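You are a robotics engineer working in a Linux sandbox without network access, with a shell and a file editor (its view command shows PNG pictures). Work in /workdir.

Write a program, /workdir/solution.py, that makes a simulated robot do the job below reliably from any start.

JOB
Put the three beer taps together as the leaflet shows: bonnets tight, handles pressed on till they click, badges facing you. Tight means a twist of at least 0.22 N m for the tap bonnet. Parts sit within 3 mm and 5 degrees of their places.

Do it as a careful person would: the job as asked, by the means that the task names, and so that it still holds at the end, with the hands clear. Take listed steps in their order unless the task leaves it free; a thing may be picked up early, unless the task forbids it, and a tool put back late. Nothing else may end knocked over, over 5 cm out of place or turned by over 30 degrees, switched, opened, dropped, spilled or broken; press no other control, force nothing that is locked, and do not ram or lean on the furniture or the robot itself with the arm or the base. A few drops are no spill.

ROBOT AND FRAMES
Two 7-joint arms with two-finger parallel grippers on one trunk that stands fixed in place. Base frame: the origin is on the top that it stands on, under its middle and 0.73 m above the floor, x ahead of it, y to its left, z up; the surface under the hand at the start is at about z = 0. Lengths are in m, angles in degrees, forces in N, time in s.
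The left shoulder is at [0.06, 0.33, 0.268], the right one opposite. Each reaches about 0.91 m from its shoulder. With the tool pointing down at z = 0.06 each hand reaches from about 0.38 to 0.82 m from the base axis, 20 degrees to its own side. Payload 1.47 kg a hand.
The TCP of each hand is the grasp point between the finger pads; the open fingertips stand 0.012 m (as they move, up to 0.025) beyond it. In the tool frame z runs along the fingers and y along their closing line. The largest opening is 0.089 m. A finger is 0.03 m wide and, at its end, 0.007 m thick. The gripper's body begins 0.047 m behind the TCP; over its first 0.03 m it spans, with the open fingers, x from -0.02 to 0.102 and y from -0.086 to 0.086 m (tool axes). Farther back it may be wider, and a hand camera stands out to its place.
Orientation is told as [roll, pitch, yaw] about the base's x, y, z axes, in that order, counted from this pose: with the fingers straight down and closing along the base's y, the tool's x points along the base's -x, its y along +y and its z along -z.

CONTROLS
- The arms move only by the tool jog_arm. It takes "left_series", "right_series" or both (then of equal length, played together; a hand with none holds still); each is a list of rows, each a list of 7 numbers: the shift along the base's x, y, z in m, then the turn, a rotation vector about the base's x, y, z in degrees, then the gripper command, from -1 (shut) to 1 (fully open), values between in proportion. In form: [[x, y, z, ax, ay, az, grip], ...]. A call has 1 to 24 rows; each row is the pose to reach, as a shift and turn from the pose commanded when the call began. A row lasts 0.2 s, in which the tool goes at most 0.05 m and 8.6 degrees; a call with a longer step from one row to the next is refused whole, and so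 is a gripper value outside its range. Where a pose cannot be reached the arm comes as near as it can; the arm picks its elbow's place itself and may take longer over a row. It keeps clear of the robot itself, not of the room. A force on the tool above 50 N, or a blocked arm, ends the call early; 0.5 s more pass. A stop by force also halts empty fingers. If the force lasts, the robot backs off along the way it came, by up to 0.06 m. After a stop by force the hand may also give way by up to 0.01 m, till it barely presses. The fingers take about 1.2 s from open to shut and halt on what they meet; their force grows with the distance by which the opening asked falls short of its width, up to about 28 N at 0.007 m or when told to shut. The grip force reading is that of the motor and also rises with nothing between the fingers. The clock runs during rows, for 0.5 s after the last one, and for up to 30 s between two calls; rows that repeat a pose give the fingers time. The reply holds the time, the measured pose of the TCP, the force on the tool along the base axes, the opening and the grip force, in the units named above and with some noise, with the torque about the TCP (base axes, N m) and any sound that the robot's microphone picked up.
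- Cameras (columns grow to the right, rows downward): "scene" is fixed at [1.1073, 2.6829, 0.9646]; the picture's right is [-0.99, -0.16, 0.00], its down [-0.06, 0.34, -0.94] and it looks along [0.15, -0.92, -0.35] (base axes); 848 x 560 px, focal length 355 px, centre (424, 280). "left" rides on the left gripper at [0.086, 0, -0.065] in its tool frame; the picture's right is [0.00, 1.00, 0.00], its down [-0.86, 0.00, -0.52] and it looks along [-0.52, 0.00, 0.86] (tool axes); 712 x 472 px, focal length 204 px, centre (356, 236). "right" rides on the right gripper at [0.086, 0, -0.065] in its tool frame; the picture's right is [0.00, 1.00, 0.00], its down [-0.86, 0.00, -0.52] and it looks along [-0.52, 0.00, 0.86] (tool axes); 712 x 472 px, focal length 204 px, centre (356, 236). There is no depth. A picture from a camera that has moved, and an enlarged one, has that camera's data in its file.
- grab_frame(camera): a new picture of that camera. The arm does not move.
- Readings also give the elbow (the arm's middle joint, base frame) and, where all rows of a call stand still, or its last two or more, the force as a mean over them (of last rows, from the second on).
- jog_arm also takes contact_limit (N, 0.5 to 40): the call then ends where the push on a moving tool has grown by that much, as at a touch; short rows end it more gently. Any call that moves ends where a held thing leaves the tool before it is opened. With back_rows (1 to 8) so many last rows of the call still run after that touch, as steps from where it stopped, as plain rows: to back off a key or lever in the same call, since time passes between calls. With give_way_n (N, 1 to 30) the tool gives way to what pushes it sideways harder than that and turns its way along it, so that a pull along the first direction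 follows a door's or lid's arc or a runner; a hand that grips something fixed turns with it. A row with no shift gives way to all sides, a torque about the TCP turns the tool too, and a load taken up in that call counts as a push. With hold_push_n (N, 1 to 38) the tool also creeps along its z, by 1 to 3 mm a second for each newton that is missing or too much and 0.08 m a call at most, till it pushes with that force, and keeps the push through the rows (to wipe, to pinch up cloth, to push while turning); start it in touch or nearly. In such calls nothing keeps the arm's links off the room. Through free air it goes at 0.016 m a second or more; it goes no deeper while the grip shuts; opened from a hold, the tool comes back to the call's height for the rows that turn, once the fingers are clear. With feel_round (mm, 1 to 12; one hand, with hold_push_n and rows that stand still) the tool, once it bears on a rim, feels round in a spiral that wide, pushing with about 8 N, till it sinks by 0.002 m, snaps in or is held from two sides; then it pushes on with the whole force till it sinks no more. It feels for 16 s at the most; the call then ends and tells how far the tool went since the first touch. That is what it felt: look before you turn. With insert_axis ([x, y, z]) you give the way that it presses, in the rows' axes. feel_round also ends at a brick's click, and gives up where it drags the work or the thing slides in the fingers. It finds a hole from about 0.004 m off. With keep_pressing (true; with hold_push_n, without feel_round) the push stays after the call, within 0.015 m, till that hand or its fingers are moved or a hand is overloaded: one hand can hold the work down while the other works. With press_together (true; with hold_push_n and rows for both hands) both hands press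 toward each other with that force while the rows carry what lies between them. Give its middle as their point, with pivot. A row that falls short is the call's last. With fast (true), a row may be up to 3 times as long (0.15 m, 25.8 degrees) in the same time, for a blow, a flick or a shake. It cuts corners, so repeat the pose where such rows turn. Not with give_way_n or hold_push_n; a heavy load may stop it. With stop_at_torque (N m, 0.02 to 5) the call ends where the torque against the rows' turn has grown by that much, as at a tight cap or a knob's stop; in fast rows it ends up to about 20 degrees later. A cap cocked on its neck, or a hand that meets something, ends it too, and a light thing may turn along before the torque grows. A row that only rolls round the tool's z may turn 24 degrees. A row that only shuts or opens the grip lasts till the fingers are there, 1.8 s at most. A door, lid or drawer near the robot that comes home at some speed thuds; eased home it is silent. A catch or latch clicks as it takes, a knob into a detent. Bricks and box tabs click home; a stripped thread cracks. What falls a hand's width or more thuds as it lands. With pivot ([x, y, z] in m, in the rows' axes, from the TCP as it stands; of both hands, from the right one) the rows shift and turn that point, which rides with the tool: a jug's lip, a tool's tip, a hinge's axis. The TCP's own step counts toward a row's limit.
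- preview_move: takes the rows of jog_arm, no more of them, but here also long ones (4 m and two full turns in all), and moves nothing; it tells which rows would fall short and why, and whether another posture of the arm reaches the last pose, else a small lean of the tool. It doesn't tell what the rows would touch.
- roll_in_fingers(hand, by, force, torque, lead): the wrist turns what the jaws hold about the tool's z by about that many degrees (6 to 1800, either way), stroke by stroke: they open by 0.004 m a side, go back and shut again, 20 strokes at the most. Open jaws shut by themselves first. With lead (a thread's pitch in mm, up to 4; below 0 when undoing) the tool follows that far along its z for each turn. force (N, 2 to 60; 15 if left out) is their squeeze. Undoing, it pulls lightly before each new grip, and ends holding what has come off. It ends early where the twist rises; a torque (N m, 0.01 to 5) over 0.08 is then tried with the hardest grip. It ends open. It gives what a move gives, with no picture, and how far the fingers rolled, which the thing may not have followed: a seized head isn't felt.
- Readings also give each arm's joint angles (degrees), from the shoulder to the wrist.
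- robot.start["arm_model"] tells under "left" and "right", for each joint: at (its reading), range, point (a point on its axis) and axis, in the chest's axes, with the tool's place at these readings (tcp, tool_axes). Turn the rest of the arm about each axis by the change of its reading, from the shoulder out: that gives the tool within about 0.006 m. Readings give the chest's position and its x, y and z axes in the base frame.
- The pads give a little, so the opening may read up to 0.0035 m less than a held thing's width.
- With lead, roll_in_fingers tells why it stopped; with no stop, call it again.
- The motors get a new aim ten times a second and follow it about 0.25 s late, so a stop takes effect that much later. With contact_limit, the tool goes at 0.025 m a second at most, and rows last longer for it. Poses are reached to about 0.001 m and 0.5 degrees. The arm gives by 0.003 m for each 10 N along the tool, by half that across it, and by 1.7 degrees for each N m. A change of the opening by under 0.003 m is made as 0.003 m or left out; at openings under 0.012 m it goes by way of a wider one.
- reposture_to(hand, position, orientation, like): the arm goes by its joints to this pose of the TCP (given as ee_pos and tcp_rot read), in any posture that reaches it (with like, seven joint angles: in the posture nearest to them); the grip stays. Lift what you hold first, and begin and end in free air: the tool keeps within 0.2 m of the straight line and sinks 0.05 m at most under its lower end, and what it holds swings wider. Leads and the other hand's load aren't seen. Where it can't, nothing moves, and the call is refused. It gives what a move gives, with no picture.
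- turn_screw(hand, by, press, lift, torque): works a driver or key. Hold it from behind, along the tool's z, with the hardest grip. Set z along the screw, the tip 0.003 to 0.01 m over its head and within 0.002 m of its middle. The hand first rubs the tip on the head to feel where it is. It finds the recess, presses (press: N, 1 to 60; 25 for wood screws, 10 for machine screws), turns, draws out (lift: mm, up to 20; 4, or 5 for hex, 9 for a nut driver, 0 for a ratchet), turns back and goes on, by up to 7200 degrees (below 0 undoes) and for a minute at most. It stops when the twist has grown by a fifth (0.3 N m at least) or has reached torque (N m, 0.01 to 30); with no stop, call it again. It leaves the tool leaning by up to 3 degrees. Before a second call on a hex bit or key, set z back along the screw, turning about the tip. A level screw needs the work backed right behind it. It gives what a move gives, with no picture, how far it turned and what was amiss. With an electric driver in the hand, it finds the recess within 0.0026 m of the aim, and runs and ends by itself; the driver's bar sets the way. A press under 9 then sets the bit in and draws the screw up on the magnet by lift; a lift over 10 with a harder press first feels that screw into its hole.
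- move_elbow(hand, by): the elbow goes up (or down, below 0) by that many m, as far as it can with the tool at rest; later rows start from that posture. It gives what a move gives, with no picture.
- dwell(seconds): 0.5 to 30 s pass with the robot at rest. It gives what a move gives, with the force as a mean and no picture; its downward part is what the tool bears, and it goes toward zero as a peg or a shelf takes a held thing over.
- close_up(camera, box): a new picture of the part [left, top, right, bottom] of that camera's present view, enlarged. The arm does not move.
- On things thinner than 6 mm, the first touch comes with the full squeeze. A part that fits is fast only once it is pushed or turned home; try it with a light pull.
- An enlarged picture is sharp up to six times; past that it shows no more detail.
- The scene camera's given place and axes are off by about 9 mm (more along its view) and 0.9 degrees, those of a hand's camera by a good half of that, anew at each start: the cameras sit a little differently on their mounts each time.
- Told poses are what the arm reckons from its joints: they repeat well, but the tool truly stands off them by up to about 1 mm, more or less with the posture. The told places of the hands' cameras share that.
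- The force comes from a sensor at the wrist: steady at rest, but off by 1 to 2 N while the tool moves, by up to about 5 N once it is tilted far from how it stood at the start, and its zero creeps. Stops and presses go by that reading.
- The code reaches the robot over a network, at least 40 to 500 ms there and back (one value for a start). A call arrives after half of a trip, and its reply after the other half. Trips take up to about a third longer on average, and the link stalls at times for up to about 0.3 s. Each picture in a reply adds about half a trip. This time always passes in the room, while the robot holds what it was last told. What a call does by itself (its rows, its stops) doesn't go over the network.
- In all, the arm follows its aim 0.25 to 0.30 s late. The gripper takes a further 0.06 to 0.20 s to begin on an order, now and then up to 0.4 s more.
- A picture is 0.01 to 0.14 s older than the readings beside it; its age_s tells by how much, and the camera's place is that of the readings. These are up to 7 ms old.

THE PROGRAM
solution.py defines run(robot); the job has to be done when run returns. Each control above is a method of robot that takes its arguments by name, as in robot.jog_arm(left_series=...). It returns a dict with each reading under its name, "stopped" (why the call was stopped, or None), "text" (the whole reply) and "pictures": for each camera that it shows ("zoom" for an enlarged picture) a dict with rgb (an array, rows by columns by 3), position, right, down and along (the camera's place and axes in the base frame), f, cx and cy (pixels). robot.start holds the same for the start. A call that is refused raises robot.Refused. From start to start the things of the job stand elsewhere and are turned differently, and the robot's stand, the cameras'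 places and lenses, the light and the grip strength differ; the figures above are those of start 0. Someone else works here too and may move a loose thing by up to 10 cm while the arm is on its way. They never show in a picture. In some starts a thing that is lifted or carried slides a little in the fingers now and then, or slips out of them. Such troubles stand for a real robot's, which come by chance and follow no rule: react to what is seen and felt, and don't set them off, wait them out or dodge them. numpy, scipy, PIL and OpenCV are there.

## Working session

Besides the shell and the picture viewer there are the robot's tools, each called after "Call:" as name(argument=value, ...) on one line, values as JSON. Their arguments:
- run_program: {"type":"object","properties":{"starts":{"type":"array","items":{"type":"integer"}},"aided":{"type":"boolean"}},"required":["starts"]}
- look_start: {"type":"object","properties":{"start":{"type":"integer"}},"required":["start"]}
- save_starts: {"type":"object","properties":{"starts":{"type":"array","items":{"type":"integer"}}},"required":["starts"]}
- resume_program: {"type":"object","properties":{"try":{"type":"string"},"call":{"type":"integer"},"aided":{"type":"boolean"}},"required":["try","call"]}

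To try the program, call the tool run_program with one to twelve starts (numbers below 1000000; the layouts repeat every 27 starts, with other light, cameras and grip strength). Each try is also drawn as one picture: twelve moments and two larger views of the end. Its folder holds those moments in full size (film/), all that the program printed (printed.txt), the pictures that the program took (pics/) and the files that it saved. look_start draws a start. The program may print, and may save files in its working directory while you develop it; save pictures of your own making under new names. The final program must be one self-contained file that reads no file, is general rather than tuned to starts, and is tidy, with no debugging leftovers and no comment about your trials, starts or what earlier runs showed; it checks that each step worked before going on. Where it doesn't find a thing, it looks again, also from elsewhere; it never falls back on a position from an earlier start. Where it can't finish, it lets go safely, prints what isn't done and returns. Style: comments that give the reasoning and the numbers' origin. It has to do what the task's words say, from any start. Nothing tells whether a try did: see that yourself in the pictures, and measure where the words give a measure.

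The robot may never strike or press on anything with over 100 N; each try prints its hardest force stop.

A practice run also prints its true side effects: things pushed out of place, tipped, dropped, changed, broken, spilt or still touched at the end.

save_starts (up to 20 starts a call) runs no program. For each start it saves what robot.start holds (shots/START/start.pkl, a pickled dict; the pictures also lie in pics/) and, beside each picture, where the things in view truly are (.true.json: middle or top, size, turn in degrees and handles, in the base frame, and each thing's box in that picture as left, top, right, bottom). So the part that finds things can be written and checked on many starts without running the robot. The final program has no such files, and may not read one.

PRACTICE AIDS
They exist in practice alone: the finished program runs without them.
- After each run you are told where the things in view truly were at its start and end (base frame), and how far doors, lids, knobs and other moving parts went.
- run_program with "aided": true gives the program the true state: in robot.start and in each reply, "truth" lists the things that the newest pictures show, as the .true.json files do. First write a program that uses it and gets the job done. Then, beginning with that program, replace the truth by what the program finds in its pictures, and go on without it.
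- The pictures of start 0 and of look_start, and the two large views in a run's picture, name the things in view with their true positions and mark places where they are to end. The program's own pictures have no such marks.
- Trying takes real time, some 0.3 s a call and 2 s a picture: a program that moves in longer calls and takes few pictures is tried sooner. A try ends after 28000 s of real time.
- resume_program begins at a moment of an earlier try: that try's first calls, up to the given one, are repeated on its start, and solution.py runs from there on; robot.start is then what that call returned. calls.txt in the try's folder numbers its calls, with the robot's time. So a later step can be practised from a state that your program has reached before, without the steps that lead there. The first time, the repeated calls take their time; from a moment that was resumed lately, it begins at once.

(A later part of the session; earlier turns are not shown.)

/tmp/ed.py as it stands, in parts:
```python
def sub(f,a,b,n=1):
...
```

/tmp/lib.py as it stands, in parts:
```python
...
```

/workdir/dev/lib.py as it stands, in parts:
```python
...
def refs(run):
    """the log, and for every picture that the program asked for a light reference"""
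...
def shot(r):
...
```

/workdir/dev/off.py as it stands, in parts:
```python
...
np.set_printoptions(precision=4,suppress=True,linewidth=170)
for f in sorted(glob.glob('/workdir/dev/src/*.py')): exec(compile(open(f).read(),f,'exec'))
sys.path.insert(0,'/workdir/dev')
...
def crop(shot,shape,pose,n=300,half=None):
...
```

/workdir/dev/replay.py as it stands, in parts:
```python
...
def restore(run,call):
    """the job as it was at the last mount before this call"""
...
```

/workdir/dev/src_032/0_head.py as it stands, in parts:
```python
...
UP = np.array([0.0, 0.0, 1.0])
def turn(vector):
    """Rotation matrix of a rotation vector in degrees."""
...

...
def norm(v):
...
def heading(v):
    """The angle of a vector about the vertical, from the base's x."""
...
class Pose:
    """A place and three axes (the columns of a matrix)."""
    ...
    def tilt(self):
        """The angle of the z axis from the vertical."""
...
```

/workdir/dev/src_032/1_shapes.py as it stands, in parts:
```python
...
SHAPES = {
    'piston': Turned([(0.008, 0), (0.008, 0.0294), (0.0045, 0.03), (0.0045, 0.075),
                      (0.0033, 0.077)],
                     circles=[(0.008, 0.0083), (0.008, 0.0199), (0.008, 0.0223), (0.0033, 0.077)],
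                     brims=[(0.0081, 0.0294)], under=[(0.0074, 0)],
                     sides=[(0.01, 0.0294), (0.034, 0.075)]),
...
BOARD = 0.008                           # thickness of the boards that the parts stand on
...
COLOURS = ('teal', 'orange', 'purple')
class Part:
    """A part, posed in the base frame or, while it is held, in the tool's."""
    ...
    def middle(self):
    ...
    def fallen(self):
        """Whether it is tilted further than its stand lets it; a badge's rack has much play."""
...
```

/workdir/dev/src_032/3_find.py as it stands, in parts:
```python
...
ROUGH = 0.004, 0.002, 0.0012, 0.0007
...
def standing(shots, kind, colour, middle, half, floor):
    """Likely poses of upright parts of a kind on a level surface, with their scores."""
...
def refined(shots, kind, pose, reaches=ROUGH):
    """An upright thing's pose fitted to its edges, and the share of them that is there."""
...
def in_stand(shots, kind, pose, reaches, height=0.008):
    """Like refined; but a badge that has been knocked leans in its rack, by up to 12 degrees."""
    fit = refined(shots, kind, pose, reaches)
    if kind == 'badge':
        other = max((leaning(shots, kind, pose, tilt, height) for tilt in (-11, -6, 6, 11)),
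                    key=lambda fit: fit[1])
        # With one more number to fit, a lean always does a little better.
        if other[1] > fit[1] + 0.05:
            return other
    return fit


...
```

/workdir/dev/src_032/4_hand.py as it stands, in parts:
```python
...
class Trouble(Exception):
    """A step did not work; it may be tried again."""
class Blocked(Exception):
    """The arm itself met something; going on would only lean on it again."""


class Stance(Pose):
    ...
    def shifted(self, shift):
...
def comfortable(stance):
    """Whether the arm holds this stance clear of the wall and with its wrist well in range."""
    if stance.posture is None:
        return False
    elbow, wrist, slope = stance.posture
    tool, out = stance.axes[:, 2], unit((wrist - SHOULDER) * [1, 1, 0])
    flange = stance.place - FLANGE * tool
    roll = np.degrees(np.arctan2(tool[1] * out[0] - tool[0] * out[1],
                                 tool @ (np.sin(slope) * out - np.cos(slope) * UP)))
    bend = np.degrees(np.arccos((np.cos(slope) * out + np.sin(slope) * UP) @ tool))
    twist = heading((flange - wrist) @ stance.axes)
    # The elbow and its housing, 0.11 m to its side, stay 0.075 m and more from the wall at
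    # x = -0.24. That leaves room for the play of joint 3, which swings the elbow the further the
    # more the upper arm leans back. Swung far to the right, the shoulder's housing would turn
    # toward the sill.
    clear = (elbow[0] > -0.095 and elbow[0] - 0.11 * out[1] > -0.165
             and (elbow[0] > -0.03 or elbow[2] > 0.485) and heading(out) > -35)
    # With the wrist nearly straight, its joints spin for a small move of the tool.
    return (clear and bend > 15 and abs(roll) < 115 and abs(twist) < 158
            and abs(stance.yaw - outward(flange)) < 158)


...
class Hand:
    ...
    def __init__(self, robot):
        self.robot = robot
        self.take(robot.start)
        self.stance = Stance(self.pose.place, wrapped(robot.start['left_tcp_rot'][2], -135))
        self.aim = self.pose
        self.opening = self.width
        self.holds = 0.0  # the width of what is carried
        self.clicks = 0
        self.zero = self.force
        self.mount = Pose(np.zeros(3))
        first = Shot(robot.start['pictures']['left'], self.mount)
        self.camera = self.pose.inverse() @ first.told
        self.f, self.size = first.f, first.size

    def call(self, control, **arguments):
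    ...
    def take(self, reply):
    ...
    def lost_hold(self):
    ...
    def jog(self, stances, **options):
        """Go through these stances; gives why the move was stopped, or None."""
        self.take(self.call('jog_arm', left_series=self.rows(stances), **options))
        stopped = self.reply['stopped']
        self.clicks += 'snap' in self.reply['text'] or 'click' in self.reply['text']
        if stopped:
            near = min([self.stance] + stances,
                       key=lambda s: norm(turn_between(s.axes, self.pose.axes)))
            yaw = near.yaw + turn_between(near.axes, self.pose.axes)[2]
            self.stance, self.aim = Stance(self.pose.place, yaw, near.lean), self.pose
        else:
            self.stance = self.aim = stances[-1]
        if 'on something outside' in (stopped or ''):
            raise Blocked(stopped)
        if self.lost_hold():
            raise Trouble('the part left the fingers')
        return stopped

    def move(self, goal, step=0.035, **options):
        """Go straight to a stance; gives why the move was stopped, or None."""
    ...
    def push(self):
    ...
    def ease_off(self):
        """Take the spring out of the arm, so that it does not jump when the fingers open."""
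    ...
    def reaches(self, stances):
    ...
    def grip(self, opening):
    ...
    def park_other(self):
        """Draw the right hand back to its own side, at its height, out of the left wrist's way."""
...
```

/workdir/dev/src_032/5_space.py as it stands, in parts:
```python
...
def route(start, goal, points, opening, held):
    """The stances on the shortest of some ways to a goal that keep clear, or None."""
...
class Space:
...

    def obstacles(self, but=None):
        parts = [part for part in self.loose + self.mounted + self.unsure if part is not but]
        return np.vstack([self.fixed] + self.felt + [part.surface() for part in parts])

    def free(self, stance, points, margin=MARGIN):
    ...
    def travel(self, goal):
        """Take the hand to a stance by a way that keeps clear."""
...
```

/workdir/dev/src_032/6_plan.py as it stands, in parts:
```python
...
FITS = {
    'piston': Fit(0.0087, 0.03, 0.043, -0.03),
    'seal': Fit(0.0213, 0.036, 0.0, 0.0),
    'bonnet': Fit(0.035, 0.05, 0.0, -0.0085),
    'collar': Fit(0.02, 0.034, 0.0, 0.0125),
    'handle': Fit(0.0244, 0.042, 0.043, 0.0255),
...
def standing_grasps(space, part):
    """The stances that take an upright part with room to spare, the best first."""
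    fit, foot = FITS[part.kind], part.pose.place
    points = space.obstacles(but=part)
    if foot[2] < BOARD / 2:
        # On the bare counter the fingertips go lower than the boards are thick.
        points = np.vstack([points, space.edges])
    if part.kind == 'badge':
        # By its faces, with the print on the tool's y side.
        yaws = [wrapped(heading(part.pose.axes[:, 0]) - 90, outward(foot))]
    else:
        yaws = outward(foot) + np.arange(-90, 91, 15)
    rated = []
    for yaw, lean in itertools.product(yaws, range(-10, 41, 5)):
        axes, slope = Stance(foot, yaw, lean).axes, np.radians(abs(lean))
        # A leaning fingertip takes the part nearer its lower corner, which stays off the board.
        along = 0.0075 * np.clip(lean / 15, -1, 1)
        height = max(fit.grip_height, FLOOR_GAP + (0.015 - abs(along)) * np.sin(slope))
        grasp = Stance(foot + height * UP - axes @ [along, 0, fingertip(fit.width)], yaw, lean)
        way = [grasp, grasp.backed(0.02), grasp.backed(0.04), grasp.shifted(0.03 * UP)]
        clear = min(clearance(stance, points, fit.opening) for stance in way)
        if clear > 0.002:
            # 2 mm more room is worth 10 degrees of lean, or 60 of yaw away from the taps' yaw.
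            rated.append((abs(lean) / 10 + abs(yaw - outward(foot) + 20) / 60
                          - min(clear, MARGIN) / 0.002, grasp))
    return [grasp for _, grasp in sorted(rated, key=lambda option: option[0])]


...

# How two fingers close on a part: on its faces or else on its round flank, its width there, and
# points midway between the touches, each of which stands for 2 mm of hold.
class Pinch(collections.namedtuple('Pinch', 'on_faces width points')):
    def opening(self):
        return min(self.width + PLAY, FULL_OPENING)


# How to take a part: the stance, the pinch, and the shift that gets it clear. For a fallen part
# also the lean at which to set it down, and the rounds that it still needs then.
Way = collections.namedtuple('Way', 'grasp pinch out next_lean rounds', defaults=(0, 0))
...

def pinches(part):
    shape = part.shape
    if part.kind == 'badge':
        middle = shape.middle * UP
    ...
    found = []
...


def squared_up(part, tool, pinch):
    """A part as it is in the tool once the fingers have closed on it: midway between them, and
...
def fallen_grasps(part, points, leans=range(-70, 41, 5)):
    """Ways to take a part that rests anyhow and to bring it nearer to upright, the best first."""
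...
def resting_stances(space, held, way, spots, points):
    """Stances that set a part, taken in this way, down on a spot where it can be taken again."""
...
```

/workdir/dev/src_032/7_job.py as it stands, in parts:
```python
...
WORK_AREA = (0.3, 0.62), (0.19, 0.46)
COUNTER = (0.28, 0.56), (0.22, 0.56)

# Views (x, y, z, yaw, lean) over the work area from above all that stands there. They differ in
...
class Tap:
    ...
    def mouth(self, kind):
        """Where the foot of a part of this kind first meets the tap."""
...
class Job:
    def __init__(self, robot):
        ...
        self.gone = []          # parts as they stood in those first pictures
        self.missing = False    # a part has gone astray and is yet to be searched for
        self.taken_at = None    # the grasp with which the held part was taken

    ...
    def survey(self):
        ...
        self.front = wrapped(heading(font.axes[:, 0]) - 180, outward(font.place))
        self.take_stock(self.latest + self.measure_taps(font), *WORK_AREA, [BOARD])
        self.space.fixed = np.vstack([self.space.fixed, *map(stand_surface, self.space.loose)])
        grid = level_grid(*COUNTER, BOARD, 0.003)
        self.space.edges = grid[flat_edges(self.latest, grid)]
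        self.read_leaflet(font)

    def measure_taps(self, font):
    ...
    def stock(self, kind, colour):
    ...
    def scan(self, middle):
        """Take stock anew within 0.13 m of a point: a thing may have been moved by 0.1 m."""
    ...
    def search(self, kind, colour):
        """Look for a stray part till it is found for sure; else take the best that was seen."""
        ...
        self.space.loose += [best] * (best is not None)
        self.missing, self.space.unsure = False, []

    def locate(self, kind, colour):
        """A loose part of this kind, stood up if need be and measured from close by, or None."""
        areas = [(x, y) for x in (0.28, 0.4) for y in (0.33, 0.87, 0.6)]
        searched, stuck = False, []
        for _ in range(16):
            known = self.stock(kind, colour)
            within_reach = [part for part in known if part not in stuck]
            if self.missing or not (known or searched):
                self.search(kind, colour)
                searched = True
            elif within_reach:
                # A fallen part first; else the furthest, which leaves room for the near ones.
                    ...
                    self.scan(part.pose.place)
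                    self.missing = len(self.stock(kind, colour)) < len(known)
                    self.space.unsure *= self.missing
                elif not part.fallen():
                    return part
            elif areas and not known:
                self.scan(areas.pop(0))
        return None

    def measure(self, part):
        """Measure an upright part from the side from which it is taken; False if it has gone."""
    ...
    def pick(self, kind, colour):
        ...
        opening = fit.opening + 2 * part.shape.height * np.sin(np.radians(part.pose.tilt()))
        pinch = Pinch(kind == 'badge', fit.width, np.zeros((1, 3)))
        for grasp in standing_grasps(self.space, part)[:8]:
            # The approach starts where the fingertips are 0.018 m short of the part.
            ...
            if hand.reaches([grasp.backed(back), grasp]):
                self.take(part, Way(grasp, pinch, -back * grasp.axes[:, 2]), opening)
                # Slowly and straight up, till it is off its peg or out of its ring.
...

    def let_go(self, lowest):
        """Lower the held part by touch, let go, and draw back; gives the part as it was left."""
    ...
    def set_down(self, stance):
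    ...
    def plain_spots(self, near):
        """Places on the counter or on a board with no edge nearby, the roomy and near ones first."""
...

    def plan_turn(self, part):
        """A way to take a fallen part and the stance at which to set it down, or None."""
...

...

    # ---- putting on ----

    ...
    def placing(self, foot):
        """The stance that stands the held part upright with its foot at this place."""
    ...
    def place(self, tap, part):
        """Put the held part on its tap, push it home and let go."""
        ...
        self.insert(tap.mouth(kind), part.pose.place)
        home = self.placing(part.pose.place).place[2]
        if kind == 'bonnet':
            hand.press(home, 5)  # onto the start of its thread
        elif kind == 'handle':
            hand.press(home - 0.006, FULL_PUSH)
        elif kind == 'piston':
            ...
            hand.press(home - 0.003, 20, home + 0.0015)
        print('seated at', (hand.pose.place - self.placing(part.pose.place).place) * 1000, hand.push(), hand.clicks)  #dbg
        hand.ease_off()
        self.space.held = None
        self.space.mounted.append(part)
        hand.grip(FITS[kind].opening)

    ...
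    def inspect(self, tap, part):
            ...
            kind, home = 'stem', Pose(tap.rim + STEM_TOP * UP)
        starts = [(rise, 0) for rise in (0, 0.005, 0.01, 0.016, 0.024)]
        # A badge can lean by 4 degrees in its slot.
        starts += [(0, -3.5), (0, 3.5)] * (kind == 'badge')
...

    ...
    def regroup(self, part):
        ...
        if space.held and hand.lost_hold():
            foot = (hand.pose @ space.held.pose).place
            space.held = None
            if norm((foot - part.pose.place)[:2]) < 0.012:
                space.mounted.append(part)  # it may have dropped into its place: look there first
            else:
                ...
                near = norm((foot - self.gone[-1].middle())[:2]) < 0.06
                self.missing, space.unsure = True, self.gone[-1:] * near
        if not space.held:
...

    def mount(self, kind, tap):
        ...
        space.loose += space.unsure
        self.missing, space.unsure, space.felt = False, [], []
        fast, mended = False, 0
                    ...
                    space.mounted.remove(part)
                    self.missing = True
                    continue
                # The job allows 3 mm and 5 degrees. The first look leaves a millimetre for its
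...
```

```bash
cd /workdir; grep -E "^stock|located badge|=====.*badge|print " runs/032_start41/printed.txt | cut -c1-700; grep -B6 -A4 -E "pushed home|FELT" runs/032_start43/printed.txt | cut -c1-170; for s in 0 7 11 15 29 31 33; do grep -c "" runs/032_start$s/printed.txt;  grep -E "^stock" runs/032_start$s/printed.txt | cut -c1-10; done
```

```text
stock 17 [('pis', 196, 322, 7, 0), ('pis', 215, 270, 7, 0), ('pis', 176, 373, 7, 0), ('sea', 237, 396, 7, 0), ('sea', 257, 344, 7, 0), ('sea', 276, 293, 8, 0), ('bon', 315, 367, 8, 0), ('bon', 336, 310, 8, 0), ('bon', 293, 423, 7, 0), ('col', 280, 863, 7, 0), ('col', 284, 918, 7, 0), ('col', 287, 973, 7, 0), ('han', 217, 922, 9, 0), ('han', 221, 977, 9, 0), ('han', 214, 867, 9, 0), ('bad', 380, 784, 8, 0), ('bad', 387, 694, 8, 0)]
===== badge left 1150.6
located badge teal [379.84 783.95   8.15] moved [-0.22 -0.24 -0.33] tilt 0 0.58
   print 60 47.0
   print 60 44.0
===== badge middle 1200.7
stock 1 []
stock 1 []
stock 2 [('bad', 395, 604, 8, 0), ('bad', 387, 694, 8, 0)]
located badge orange [395.99 604.55   7.71] moved [ 0.52 -0.33 -0.53] tilt 0 0.62
   print 60 61.0
   print 60 60.5
===== badge right 1669.0
located badge purple [387.88 694.04   7.37] moved [ 0.11 -0.4  -0.66] tilt 0 0.68
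   print 60 58.0
   print 60 63.5
grip seal yaw -182 lean 10 0.0221 0.0213 17.3 [ 0.1 -0.4  1.1] [-22.3, -31.1, 16.2, 179.2, 9.7, 40.5, -18.5]
held seal shift [ 0.6  -0.41 -0.35] 0.97 0.0221
     truth-minus-belief [ 0.34 -0.72  0.12] tilt 0
down seal depth 5.1 of 47.8 [-0.2 -0.2  0.7]
seated at [0.16 0.06 0.55] [-1.4 -1.8 16.4] 0
check seal [-0.37 -0.45  9.35] tilt 0.0 0.75
pushed home [-0.04 -1.85 -1.17] [-3.  -6.5 40.6] 0
===== seal right 350.2
check seal [-0.08 -0.81  0.53] tilt 0.0 0.81
===== bonnet left 353.7
located bonnet None [336.26 290.08   9.29] moved [0.87 0.3  0.78] tilt 0 0.93
--
located badge teal [418.75 724.47   8.76] moved [ 0.9  -0.44 -0.35] tilt 0 0.68
   print 60 51.0
last look badge [0.11 0.07 0.  ] 0.70
grip badge yaw -96 lean 0 0.0079 0.008 26.6 [ 0.8 -0.4 -0.5] [-45.6, 21.7, -2.3, 111.8, 1.3, 46.9, 35.3]
     truth-minus-belief [ 0.74  1.08 -0.26] tilt 1
down badge depth 0.0 of 16.1 [ 0.1 -0.1  0.9]
FELT [ -1.7   -0.97 -15.93] [ 0.4 -0.2  1. ] False
seated at [-1.1  -0.67  0.21] [-0.2 -1.5  7. ] 3
check badge [-0.61  0.49  0.45] tilt 0.2 0.74
   print 60 68.0
===== badge middle 1061.3
178
stock 18 [
177
stock 18 [
176
stock 18 [
185
stock 18 [
178
stock 18 [
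177
stock 18 [
177
stock 18 [
```

```bash
cd /workdir; cat > /tmp/t3.py <<'E'
exec(open('/workdir/dev/replay.py').read())
run='032_start41'
L,S=refs(run)
W=[r for r in S if 'left' in r['file'].split('/')[-1]][:12]
sh=[shot(r) for r in W]
print(len(sh),[r['file'].split('/')[-1] for r in W])
for col in COLOURS:
    for pose,score in standing(sh,'badge',col,*WORK_AREA,BOARD):
        print(col,pose.place,heading(pose.axes[:,0]),score,[(p.place*1000,round(p.tilt()),round(heading(p.axes[:,0])),round(s,2)) for p,s in [refined(sh,'badge',pose),in_stand(sh,'badge',pose,ROUGH,.049)]])
p=Pose([.396,.6045,.008],turn(5*UP))
ims=[crop(x,SHAPES['badge'],p,n=240) for x in sh]
cv2.imwrite('/tmp/v.png',np.vstack([np.hstack(ims[:6]),np.hstack(ims[6:])])[...,::-1])
E
python3 /tmp/t3.py
```

```text
12 ['002_left.png', '005_left.png', '007_left.png', '009_left.png', '013_left.png', '015_left.png', '019_left.png', '021_left.png', '024_left.png', '030_left.png', '033_left.png', '037_left.png']
teal [0.38  0.782 0.008] 6.000000000000001 0.6344444751739502 [(array([380.064, 784.184,   8.479]), 0, 5, 0.62), (array([380.064, 784.184,   8.479]), 0, 5, 0.62)]
teal [0.214 0.924 0.008] 29.999999999999996 0.5259830355644226 [(array([217.328, 916.886,  13.544]), 0, 34, 0.24), (array([217.328, 916.886,  13.544]), 0, 34, 0.24)]
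orange [0.226 0.976 0.008] 18.0 0.5453388094902039 [(array([227.248, 977.404,   5.123]), 0, 16, 0.21), (array([227.248, 977.404,   5.123]), 0, 16, 0.21)]
orange [0.4   0.6   0.008] -2.0 0.36990171670913696 [(array([399.591, 604.155,   7.553]), 0, -5, 0.31), (array([399.591, 604.155,   7.553]), 0, -5, 0.31)]
purple [0.386 0.696 0.008] 6.000000000000001 0.5755878686904907 [(array([387.85 , 694.259,   8.475]), 0, 5, 0.64), (array([387.85 , 694.259,   8.475]), 0, 5, 0.64)]
purple [0.21  0.868 0.008] 38.0 0.5174922347068787 [(array([211.911, 864.91 ,  12.003]), 0, 40, 0.21), (array([211.911, 864.91 ,  12.003]), 0, 40, 0.21)]
```

View /tmp/v.png

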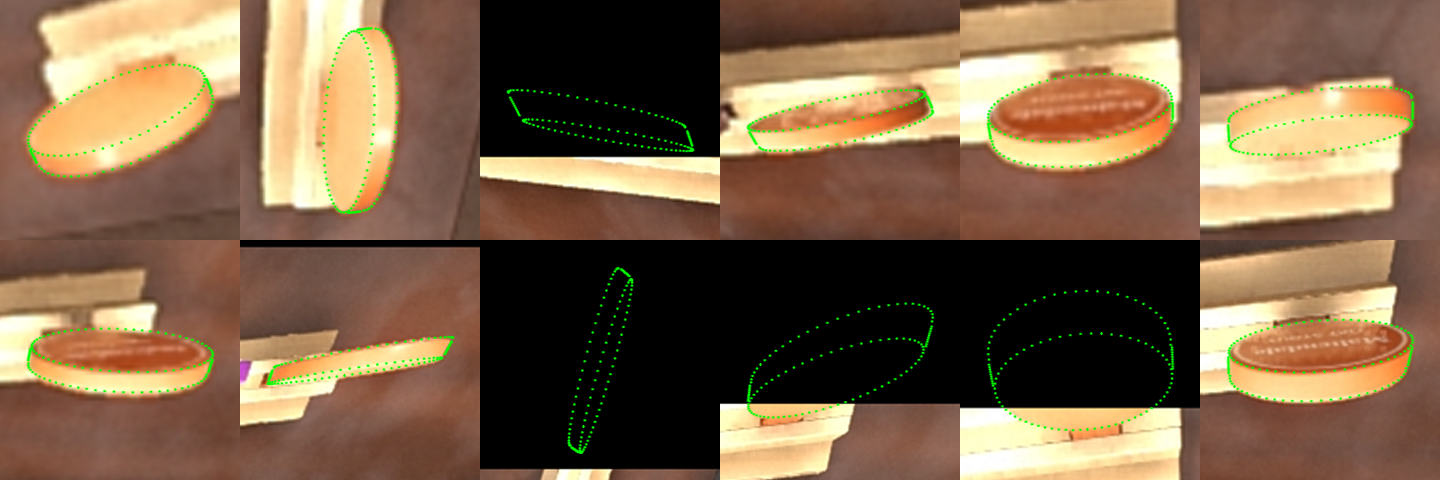

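```bash
cd /workdir; C="0_11 1_9 2_3 2_6 3_2 4_1 6_2 17_1 19_3 4_10 7_2 12_0 17_4 19_0"; (NOB=1 timeout 550 python3 dev/plan_eval.py 0 $C > /tmp/pn0.txt 2>&1 &  NOB=1 timeout 550 python3 dev/plan_eval.py 1 $C > /tmp/pn1.txt 2>&1; wait); cat /tmp/pn0.txt /tmp/pn1.txt
cat > /tmp/t4.py <<'E'
exec(open('/workdir/dev/replay.py').read())
job,L=restore('032_start28',380)
sp=job.space
print([(p.kind,p.colour,(p.pose.place*1000).round()) for p in sp.loose])
part=[p for p in sp.loose if p.kind=='seal'][0]
for name,keep in (('all',lambda p:True),('nob',lambda p:p.kind!='badge')):
    sp.loose=[p for p in sp.loose if keep(p)]
    print(name,len(standing_grasps(sp,part)),[(round(w.grasp.yaw),w.grasp.lean) for w in fallen_grasps(part,sp.obstacles(but=part))],len(fallen_grasps(part,np.vstack([sp.edges,sp.obstacles(but=part)]))))
E
python3 /tmp/t4.py
```

```text
0_11 bad (128,765,28) t129: STUCK 6s
2_3 sea (259,698,19) t0: [y-8 l-60>-55 r0 w21 -> 349,697] OK 8s
3_2 sea (173,740,10) t0: STUCK 8s
6_2 sea (159,460,11) t89: STUCK 2s
19_3 sea (247,774,15) t33: STUCK 4s
17_4 bon (249,612,25) t178: STUCK 36s
1_9 han (312,609,18) t99: [y-191 l30>0 r1 w82 -> 371,821] [y-227 l-55>35 r0 w23 -> 391,818] OK 14s
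2_6 col (141,611,10) t90: STUCK 5s
4_1 pis (319,542,13) t89: [y-246 l35>-55 r0 w9 -> 404,492] OK 11s
17_1 pis (146,454,8) t90: STUCK 2s
4_10 bad (321,639,12) t92: STUCK 6s
12_0 pis (174,634,13) t90: STUCK 9s
19_0 pis (232,615,51) t36: STUCK 21s
[('bonnet', None, array([355., 382.,   7.])), ('bonnet', None, array([347., 322.,   7.])), ('collar', None, array([290., 889.,   8.])), ('collar', None, array([292., 834.,   9.])), ('collar', None, array([287., 944.,   8.])), ('handle', 'teal', array([224., 886.,   9.])), ('handle', 'orange', array([222., 941.,   9.])), ('handle', 'purple', array([226., 831.,   9.])), ('badge', 'teal', array([357., 729.,   8.])), ('badge', 'orange', array([357., 549.,   8.])), ('badge', 'purple', array([357., 639.,   8.])), ('seal', None, array([318., 664.,   0.]))]
all 0 [] 0
nob 0 [(-4, -45.0), (-4, -50.0), (-4, -40.0), (-184, 35.0), (-174, 35.0), (-14, -45.0)] 6
```

```bash
cd /workdir; cat /tmp/ed.py; cat > /tmp/e33.py <<'E'
exec(open('/tmp/ed.py').read())
J='7_job.py'
sub(J,"COUNTER = (0.28, 0.56), (0.22, 0.56)\n","""COUNTER = (0.32, 0.56), (0.18, 0.56)
# Middles of the patches in which the work area is looked at from closer by.
PATCHES = [(x, y) for x in (0.4, 0.28) for y in (0.6, 0.87, 0.33)]
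""")
sub(J,"self.missing = False    # a part has gone astray and is yet to be searched for","self.missing = None     # a part that has gone astray and is yet to be searched for")
sub(J,"""*WORK_AREA, [BOARD])
""","""*WORK_AREA, [BOARD])
        for patch in PATCHES:
            # What has been overlooked would be in the hand's way.
            if len(self.space.loose) < len(FITS) * len(self.taps):
                self.scan(patch)
""")
sub(J,"self.missing, self.space.unsure = False, []\n\n    def locate","self.missing, self.space.unsure = None, []\n\n    def locate")
sub(J,"""        areas = [(x, y) for x in (0.28, 0.4) for y in (0.33, 0.87, 0.6)]
        searched, stuck = False, []
        for _ in range(16):
""","""        patches, searched, stuck = list(PATCHES), False, []
        for _ in range(24):
""")
sub(J,"""            if self.missing or not (known or searched):
                self.search(kind, colour)
                searched = True
""","""            if self.missing:
                searched |= self.missing.kind == kind
                self.search(self.missing.kind, self.missing.colour)
""")
sub(J,"""                    self.missing = len(self.stock(kind, colour)) < len(known)
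                    self.space.unsure *= self.missing
""","""                    if len(self.stock(kind, colour)) < len(known):
                        self.missing = part
                    else:
                        self.space.unsure = []
""")
sub(J,"""            elif areas and not known:
                self.scan(areas.pop(0))
        return None
""","""            elif patches and not known:
                self.scan(patches.pop(0))
            elif not (known or searched):
                self.missing = Part(kind, colour, None)
        return None
""")
s=open('/workdir/dev/src/'+J).read()
a,b=s.index("    def plan_turn"),s.index("    # ---- putting on")
new='''    def plan_move(self, part, ways, spots):
        """The first of these ways to take a part after which it can be set down on one of the
        spots, with the stance for that; or None."""
        hand, space = self.hand, self.space
        known = space.obstacles(part)
        likely = np.vstack([known, space.edges])
        for way in ways:
            above, held = way.grasp.shifted(way.out), squared_up(part, way.grasp, way.pinch)
            if (hand.reaches([above, way.grasp])
                    and route(hand.stance, above, space.obstacles(), way.pinch.opening(), None)):
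                for stance in itertools.islice(resting_stances(space, held, way, spots, likely), 4):
                    over = stance.shifted(0.035 * UP)
                    if (hand.reaches([over, stance])
                            and route(above, over, known, way.pinch.width, held)):
                        return part, way, stance
        return None

    def plan_turn(self, part):
        """How to bring a part up to a quarter turn nearer upright, or None."""
        known = self.space.obstacles(part)
        # Some of the edges are mere shadows. If they bar all ways, the touch has to tell.
        ways = (way for points in (np.vstack([known, self.space.edges]), known)
                for way in fallen_grasps(part, points))
        return self.plan_move(part, ways, self.plain_spots(part.middle()))

    def plan_room(self, part):
        """How to stand the nearest badge aside, if the badges are what bars the way to a part."""
        def apart(place):
            return norm((place - part.middle())[:2])

        # The leaning hand takes up the counter to 0.2 m from its fingertips.
        badges = [other for other in self.space.loose if other.kind == 'badge' and other is not part
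                  and not other.fallen() and apart(other.middle()) < 0.2]
        if not (badges and fallen_grasps(part, self.space.obstacles(part, *badges))):
            return None
        badge = min(badges, key=lambda other: apart(other.middle()))
        if not (standing_grasps(self.space, badge) and self.measure(badge)):
            return None
        ways = [Way(grasp, upright_pinch('badge'), 0.045 * UP, grasp.lean)
                for grasp in standing_grasps(self.space, badge)[:4]]
        spots = [spot for spot in self.plain_spots(badge.middle()) if apart(spot) > 0.22]
        return self.plan_move(badge, ways, spots)

    def turn_over(self, part):
        """Take a part that has fallen or is hard to get at, and set it down on a plain spot and
        nearer upright; or first make room for that. Gives whether there was a way to do either."""
        hand, space = self.hand, self.space
        hand.park_other()
        plan = self.plan_turn(part) or self.plan_room(part)
        if plan is None:
            print(f'A {part.kind} lies where the fingers cannot get at it.')
            return False
        part, way, stance = plan
        print('turn over', part.kind, 'tilt %.0f' % part.pose.tilt(), 'yaw %.0f lean %.0f -> %.0f' % (way.grasp.yaw, way.grasp.lean, way.next_lean), way.rounds, way.pinch.width, way.out * 1000, 'to', stance.place * 1000, stance.yaw)  #dbg
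        try:
            self.take(part, way, way.pinch.opening())
            if hand.move(way.grasp.shifted(way.out), contact_limit=10):
                raise Trouble(f'the {part.kind} is caught on something')
            part = self.set_down(stance)
        except Trouble:
            # Held like this it cannot be put on, so it is laid down where the hand is.
            if space.held and not hand.lost_hold():
                part = self.let_go(0.0)
            raise
        finally:
            space.loose = [other for other in space.loose if other is not part]
            self.missing, space.unsure = part, [part]
        return True

'''
open('/workdir/dev/src/'+J,'w').write(s[:a]+new+s[b:])
sub(J,"        pinch = Pinch(kind == 'badge', fit.width, np.zeros((1, 3)))\n","")
sub(J,"self.take(part, Way(grasp, pinch, -back * grasp.axes[:, 2]), opening)","self.take(part, Way(grasp, upright_pinch(kind), -back * grasp.axes[:, 2]), opening)")
sub(J,"""        home = self.placing(part.pose.place).place[2]
""","""        home = self.placing(part.pose.place).place[2]
        if kind == 'seal':
            # The stem keeps it round now, and drags on it with more than the light grip holds.
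            hand.grip(0)
""")
sub(J,"""        starts = [(rise, 0) for rise in (0, 0.005, 0.01, 0.016, 0.024)]
""","""        # It may have stuck anywhere on its way down.
        way = tap.mouth(part.kind)[2] - part.pose.place[2]
        starts = [(rise, 0) for rise in np.arange(0, way + 0.003, 0.005)]
""")
sub(J,"""hand.push(), hand.clicks)  #dbg

    def straighten""","""hand.push(), hand.clicks)  #dbg
        hand.ease_off()

    def straighten""")
sub(J,"""            foot = (hand.pose @ space.held.pose).place
            space.held = None
            if norm((foot - part.pose.place)[:2]) < 0.012:
""","""            lost, space.held = space.held, None
            foot = (hand.pose @ lost.pose).place
            if lost.kind == part.kind and norm((foot - part.pose.place)[:2]) < 0.012:
""")
sub(J,"self.missing, space.unsure = True, self.gone[-1:] * near","self.missing, space.unsure = lost, self.gone[-1:] * near")
sub(J,"self.missing, space.unsure, space.felt = False, [], []","self.missing, space.unsure, space.felt = None, [], []")
sub(J,"                    self.missing = True\n","                    self.missing = part\n")
S='5_space.py'
sub(S,"""    def obstacles(self, but=None):
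        parts = [part for part in self.loose + self.mounted + self.unsure if part is not but]
""","""    def obstacles(self, *but):
        parts = [part for part in self.loose + self.mounted + self.unsure if part not in but]
""")
P='6_plan.py'
sub(P,"space.obstacles(but=part)","space.obstacles(part)")
sub(P,'''# How two fingers close on a part: on its faces or else on its round flank, its width there, and
# points midway between the touches, each of which stands for 2 mm of hold.
class Pinch(collections.namedtuple('Pinch', 'on_faces width points')):
    def opening(self):
''','''
class Pinch(collections.namedtuple('Pinch', 'on_faces width points')):
    """How two fingers close on a part: on its faces or else on its round flank, its width there,
    and points midway between the touches, each of which stands for 2 mm of hold."""

    def opening(self):
''')
sub(P,'''def pinches(part):
''','''def upright_pinch(kind):
    return Pinch(kind == 'badge', FITS[kind].width, np.zeros((1, 3)))


def pinches(part):
''')
H='4_hand.py'
sub(H,"""             and (elbow[0] > -0.03 or elbow[2] > 0.485) and heading(out) > -35)
""","""             and (elbow[0] > -0.03 or elbow[2] > 0.485) and heading(out) > -35)
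    # Things stand on the sill up to x = -0.1, and the camera reaches 0.11 m out from the tool.
    clear = clear and min(stance.place[0], flange[0], wrist[0]) > 0.05
""")
sub(H,"        self.clicks = 0\n","        self.clicks = self.knocks = 0\n")
sub(H,"""        if 'on something outside' in (stopped or ''):
            raise Blocked(stopped)
""","""        self.knocks += 'passed its limit' in (stopped or '')
        if stopped and ('on something outside' in stopped or self.knocks > 1):
            self.knocks = 0
            raise Blocked(stopped)
""")
sub(H,'''"""The arm itself met something; going on would only lean on it again."""''','''"""The arm met something, or the hand did so twice; going on would only strike it again."""''')
F='3_find.py'
sub(F,"""    fit = refined(shots, kind, pose, reaches)
    if kind == 'badge':
""","""    fit = refined(shots, kind, pose, reaches)
    if kind == 'badge' and fit[1] < 0.5:
        # Its two rims are so alike that the one is taken for the other from a start 4 mm off.
        fit = max((refined(shots, kind, pose @ Pose([shift, 0, 0], turn(swing * UP)), reaches)
                   for shift in (0, -0.004, 0.004) for swing in (0, -7, 7)), key=lambda fit: fit[1])
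    if kind == 'badge':
""")
E
python3 /tmp/e33.py; grep -n "missing" dev/src/7_job.py dev/*.py | cut -c1-150; python3 /tmp/t3.py
```

```text
def sub(f,a,b,n=1):
    p='/workdir/dev/src/'+f; s=open(p).read()
    assert s.count(a)==n,(f,a[:60],s.count(a))
    open(p,'w').write(s.replace(a,b))
dev/src/7_job.py:51:        self.missing = None     # a part that has gone astray and is yet to be searched for
dev/src/7_job.py:196:        self.missing, self.space.unsure = None, []
dev/src/7_job.py:204:            if self.missing:
dev/src/7_job.py:205:                searched |= self.missing.kind == kind
dev/src/7_job.py:206:                self.search(self.missing.kind, self.missing.colour)
dev/src/7_job.py:219:                        self.missing = part
dev/src/7_job.py:227:                self.missing = Part(kind, colour, None)
dev/src/7_job.py:415:            self.missing, space.unsure = part, [part]
dev/src/7_job.py:641:                self.missing, space.unsure = lost, self.gone[-1:] * near
dev/src/7_job.py:652:        self.missing, space.unsure, space.felt = None, [], []
dev/src/7_job.py:669:                    self.missing = part
dev/x_drops.py:42:                job.regroup(part); job.missing = False
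dev/x_recover.py:11:        self.space.held = None; self.hand.holds = 0; self.missing = True
12 ['002_left.png', '005_left.png', '007_left.png', '009_left.png', '013_left.png', '015_left.png', '019_left.png', '021_left.png', '024_left.png', '030_left.png', '033_left.png', '037_left.png']
teal [0.38  0.782 0.008] 6.000000000000001 0.6344444751739502 [(array([380.064, 784.184,   8.479]), 0, 5, 0.62), (array([380.064, 784.184,   8.479]), 0, 5, 0.62)]
teal [0.214 0.924 0.008] 29.999999999999996 0.5259830355644226 [(array([217.328, 916.886,  13.544]), 0, 34, 0.24), (array([217.24 , 916.395,  13.598]), 0, 37, 0.25)]
orange [0.226 0.976 0.008] 18.0 0.5453388094902039 [(array([227.248, 977.404,   5.123]), 0, 16, 0.21), (array([227.315, 978.617,   4.766]), 0, 15, 0.22)]
orange [0.4   0.6   0.008] -2.0 0.36990171670913696 [(array([399.591, 604.155,   7.553]), 0, -5, 0.31), (array([395.665, 604.664,   8.467]), 0, 5, 0.64)]
purple [0.386 0.696 0.008] 6.000000000000001 0.5755878686904907 [(array([387.85 , 694.259,   8.475]), 0, 5, 0.64), (array([387.85 , 694.259,   8.475]), 0, 5, 0.64)]
purple [0.21  0.868 0.008] 38.0 0.5174922347068787 [(array([211.911, 864.91 ,  12.003]), 0, 40, 0.21), (array([210.976, 865.149,  11.858]), 0, 31, 0.24)]
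```

```bash
cd /workdir; cat dev/x_release.py dev/x_recover.py; cat dev/build.py; cat dev/dry.py | head -50
```

```text
# practice only: open the fingers somewhere along the carry, to make fallen parts to test on
def _release(job, goal, share):
    hand, space = job.hand, job.space
    ends, start = [], hand.stance
    hand.go, hand.untwist = (lambda s, step=0: ends.append(s)), (lambda: None)
    try: space.travel(goal)
    finally: del hand.go, hand.untwist
    path = []
    for e in ends:
        p = (path[-1] if path else start).path_to(e, 0.035, 7.5); path += p + p[-1:] * 3
    k = int(share * len(path)); path = path[:k + 3]
    rows = hand.rows(path)
    for r in rows[k:]: r[6] = 2 * (hand.width + 0.012) / FULL_OPENING - 1
    rows = (rows + rows[-1:] * 2)
    if len(rows) > 24:
        cut = len(rows) - 24; hand.jog(path[:cut])
        rows = hand.rows(path[cut:]); 
        for r in rows[max(k - cut, 0):]: r[6] = 2 * (hand.width + 0.012) / FULL_OPENING - 1
        rows = rows + rows[-1:] * 2
    hand.opening = hand.width + 0.012
    hand.take(hand.call('jog_arm', left_series=rows)); hand.stance = hand.aim = path[-1]
    print('RELEASE at', (path[min(k, len(path) - 1)] @ space.held.pose).place * 1000, 'share %.2f' % share)
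    return (path[min(k, len(path) - 1)] @ space.held.pose).place

_insert = Job.insert
def _dropping(self, mouth, seat):
    kind = self.space.held.kind
    if not hasattr(self, '_rng'):
        self._rng = np.random.default_rng(int(abs(self.hand.robot.start['right_ee_pos'][0]) * 1e4) + _SEED)
        self._todo = {k: int(self._rng.integers(3)) for k in FITS}
    self._todo[kind] -= 1
    if self._todo[kind] == -1:
        _release(self, self.placing(mouth + 0.024 * UP), self._rng.uniform(0.15, 0.6))
        self.space.held = None; self.hand.holds = 0; self.missing = True
        self.hand.call('dwell', seconds=3)
        raise Trouble('released for practice')
    return _insert(self, mouth, seat)
Job.insert = _dropping
_SEED = 1
import sys,glob
src=''.join(open(f).read() for f in sorted(glob.glob('/workdir/dev/src/*.py')))
if 'final' in sys.argv:
    src=''.join(l for l in src.splitlines(True) if not l.rstrip().endswith('#dbg'))
else:
    src+=open('/workdir/dev/devtail.py').read()
    for a in sys.argv[1:]: src+=open(a).read()
compile(src,'solution.py','exec'); open('/workdir/solution.py','w').write(src); print(len(src.splitlines()),'lines')
exec(open('/workdir/dev/off.py').read())
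# dry run of the planner with a fake hand and true places
class Fake:
    def __init__(s): s.stance=s.pose=Stance([.3,.8,.3],-240); s.width=.03; s.camera=Pose([.0862,0,-.0653]); s.n=0
    def go(s,g,step=0): s.stance=s.pose=g; s.n+=1
    def untwist(s): pass
def setup(st):
    job=Job.__new__(Job); job.hand=h=Fake(); job.space=sp=Space(h); font=Pose([.26,.64,0]); sp.fixed=font_surface(font); job.front=-180
    for t in truth(st):
        k=[k for k in FITS if k in t['name']]
        if k: sp.loose.append(Part(k[0],None,Pose([*t['centre'][:2],.008],turn((t['yaw']-90)*UP))))
    sp.fixed=np.vstack([sp.fixed,*map(stand_surface,sp.loose)])
    job.taps=[Tap(n,np.array([.26,y,.106]),Pose([.19,y,.117])) for n,y in zip('lmr',(.55,.64,.73))]
    return job,h,sp
if __name__=='__main__':
  print([comfortable(Stance(v[:3],*v[3:])) for vs in VIEWS for v in vs])
  for st in map(int,sys.argv[1:]):
    job,h,sp=setup(st)
    t0=time.time(); out=[]
    for kind in FITS:
        for i,p in enumerate(sorted([p for p in sp.loose if p.kind==kind],key=lambda p:-norm(p.pose.place[:2]-SHOULDER[:2]))):
          try:
            tap=job.taps[i]; part=tap.part(kind)
            h.width=FITS[kind].opening; g=standing_grasps(sp,p)[0]; h.n=0
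            sp.travel(sp.viewpoint(p.middle(),g.yaw,g.lean,.19,.07)); v=sp.viewpoint(p.middle(),g.yaw,g.lean); sp.travel(v)
            if kind=='badge':
                m=p.pose.outer(.049*UP); sp.travel(sp.viewpoint(m,wrapped(heading(p.pose.axes[:,0])+180,outward(m)),20,.17))
            sp.travel(g.backed(fingertip(FITS[kind].width)-g.inner(p.surface())[:,2].min()+.018))
            cl=clearance(g,sp.obstacles(but=p),h.width)
            sp.loose.remove(p); sp.held=Part(kind,None,g.inverse()@p.pose); h.width=FITS[kind].width; h.go(g.shifted(.03*UP))
            sp.travel(job.placing(tap.mouth(kind)+.024*UP)); h.go(job.placing(part.pose.place)); sp.held=None; sp.mounted.append(part); h.width=FITS[kind].opening; job.rise(tap,part)
            if kind in('handle','badge'): a=(part.middle()+.01*UP,job.front+90*(kind=='badge'),0,.18)
            else: a=(tap.stem-.02*UP,job.front,0,.17)
            for side in (.07,0): sp.travel(sp.viewpoint(*a,side))
            if kind=='badge':
                m=part.pose.outer(.049*UP); v=sp.viewpoint(m,wrapped(215,outward(m)),20,.17); sp.travel(v)
            out.append('%s %.0f/%.0f/%.0f c%.0f n%d'%(kind[:3],g.yaw,g.lean,v.lean,cl*1000,h.n))
          except Exception as e: out.append('!!! %s %r'%(kind,e)); sp.held=None
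        h.width=.0889
        for v in VIEWS[0]:
            try: sp.travel(Stance(v[:3],*v[3:]))
            except Trouble as e: out.append('!!! view %s %s'%(kind,v))
    print(st,out,'%.1f'%(time.time()-t0),flush=True)
```

```bash
cd /workdir; sed -i 's/obstacles(but=p)/obstacles(p)/' dev/dry.py; sed -i 's/self.space.held = None; self.hand.holds = 0; self.missing = True/self.missing = self.space.held; self.space.held = None; self.hand.holds = 0/' dev/x_recover.py
cat > dev/x_gap.py <<'E'

# practice only: let a part go just in front of the taps, to make one that lies behind the badges
_insert = Job.insert
def _dropping(self, mouth, seat):
    kind = self.space.held.kind; hand, space = self.hand, self.space
    if not hasattr(self, '_rng'):
        self._rng = np.random.default_rng(int(abs(self.hand.robot.start['right_ee_pos'][0]) * 1e4) + 5)
        self._todo = {k: 9 for k in FITS}
        self._todo[str(self._rng.choice(['piston', 'seal', 'seal', 'bonnet', 'collar', 'handle']))] = int(self._rng.integers(3))
    self._todo[kind] -= 1
    if self._todo[kind] == -1:
        x, y = self._rng.uniform(0.305, 0.325), self._rng.uniform(0.58, 0.70)
        for z in np.arange(0.02, 0.2, 0.01):
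            goal = self.placing(np.array([x, y, z]))
            if space.free(goal, space.obstacles(), 0.005): break
        space.travel(goal); hand.grip(hand.width + 0.012)
        print('RELEASE', kind, x, y, z)
        self.missing = space.held; space.held = None
        hand.call('dwell', seconds=3)
        raise Trouble('released for practice')
    return _insert(self, mouth, seat)
Job.insert = _dropping
E
(timeout 500 python3 dev/dry.py 0 2 4 6 8 10 12 14 16 18 > /tmp/d0.txt 2>&1 & timeout 500 python3 dev/dry.py 1 3 5 7 9 11 13 15 17 19 > /tmp/d1.txt 2>&1; wait); grep -c "" /tmp/d0.txt /tmp/d1.txt; grep -o '!!![^]]*' /tmp/d0.txt /tmp/d1.txt | cut -c1-200; head -1 /tmp/d0.txt; tail -3 /tmp/d1.txt | cut -c1-300
cat > /tmp/t4.py <<'E'
exec(open('/workdir/dev/replay.py').read())
job,L=restore('032_start28',380)
sp=job.space; job.measure=lambda p:True
part=[p for p in sp.loose if p.kind=='seal'][0]
for k in range(5):
    t=time.time()
    plan=job.plan_turn(part) or job.plan_room(part)
    if not plan: print('none'); break
    p,w,st=plan; print(p.kind,p.colour,w.grasp.yaw,w.grasp.lean,st.place,st.yaw,time.time()-t)
    if p is part: break
    p.pose=st@squared_up(p,w.grasp,w.pinch).pose; print(p.pose.place,p.pose.tilt())
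E
python3 /tmp/t4.py
```

```text
/tmp/d0.txt:11
/tmp/d1.txt:11
[True, True, True, True, True, True, True, True, True, True, True, True]
15 ['pis -153/15/15 c18 n12', 'pis -170/25/25 c18 n11', 'pis -197/30/30 c32 n11', 'sea -180/0/5 c14 n11', 'sea -180/10/15 c14 n10', 'sea -197/10/15 c14 n12', 'bon -229/0/0 c12 n10', 'bon -199/0/5 c15 n10', 'col -122/0/0 c12 n12', 'col -155/0/0 c14 n12', 'col -142/0/0 c12 n11', 'han -117/0/0 c16 n11'
17 ['pis -205/10/10 c23 n10', 'pis -191/15/15 c19 n10', 'pis -173/20/20 c33 n11', 'sea -196/0/0 c14 n10', 'sea -184/0/5 c14 n11', 'sea -171/0/5 c14 n13', 'bon -205/0/0 c15 n10', 'bon -195/0/0 c12 n10', 'bon -228/0/0 c15 n12', 'col -124/0/0 c14 n12', 'han -105/0/0 c17 n13', 'han -108/0/0 c14 n11', 'h
19 ['pis -166/10/15 c14 n10', 'pis -183/20/20 c14 n10', 'pis -202/20/20 c33 n11', 'sea -174/0/5 c14 n11', 'sea -187/0/5 c14 n10', 'sea -201/0/10 c14 n12', 'bon -235/0/0 c15 n10', 'bon -202/0/0 c15 n10', 'col -145/0/0 c14 n11', 'col -162/0/0 c14 n11', 'col -164/0/0 c14 n11', 'han -124/0/0 c19 n12', '
badge purple -89.89871525913597 0.0 [0.398 0.876 0.085] -136.75948008481276 10.961969137191772
[0.398 0.876 0.   ] 0.0
badge teal -89.93075195064786 0.0 [0.396 0.92  0.085] -134.66114620198942 10.677714824676514
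[0.396 0.92  0.   ] 0.0
seal None -3.9180915199780486 -40.0 [0.381 0.824 0.032] -77.72359497313761 5.905334711074829
```

```bash
cd /workdir; cp -r dev/src dev/src_033; python3 dev/build.py dev/x_gap.py
```

```text
2417 lines
```

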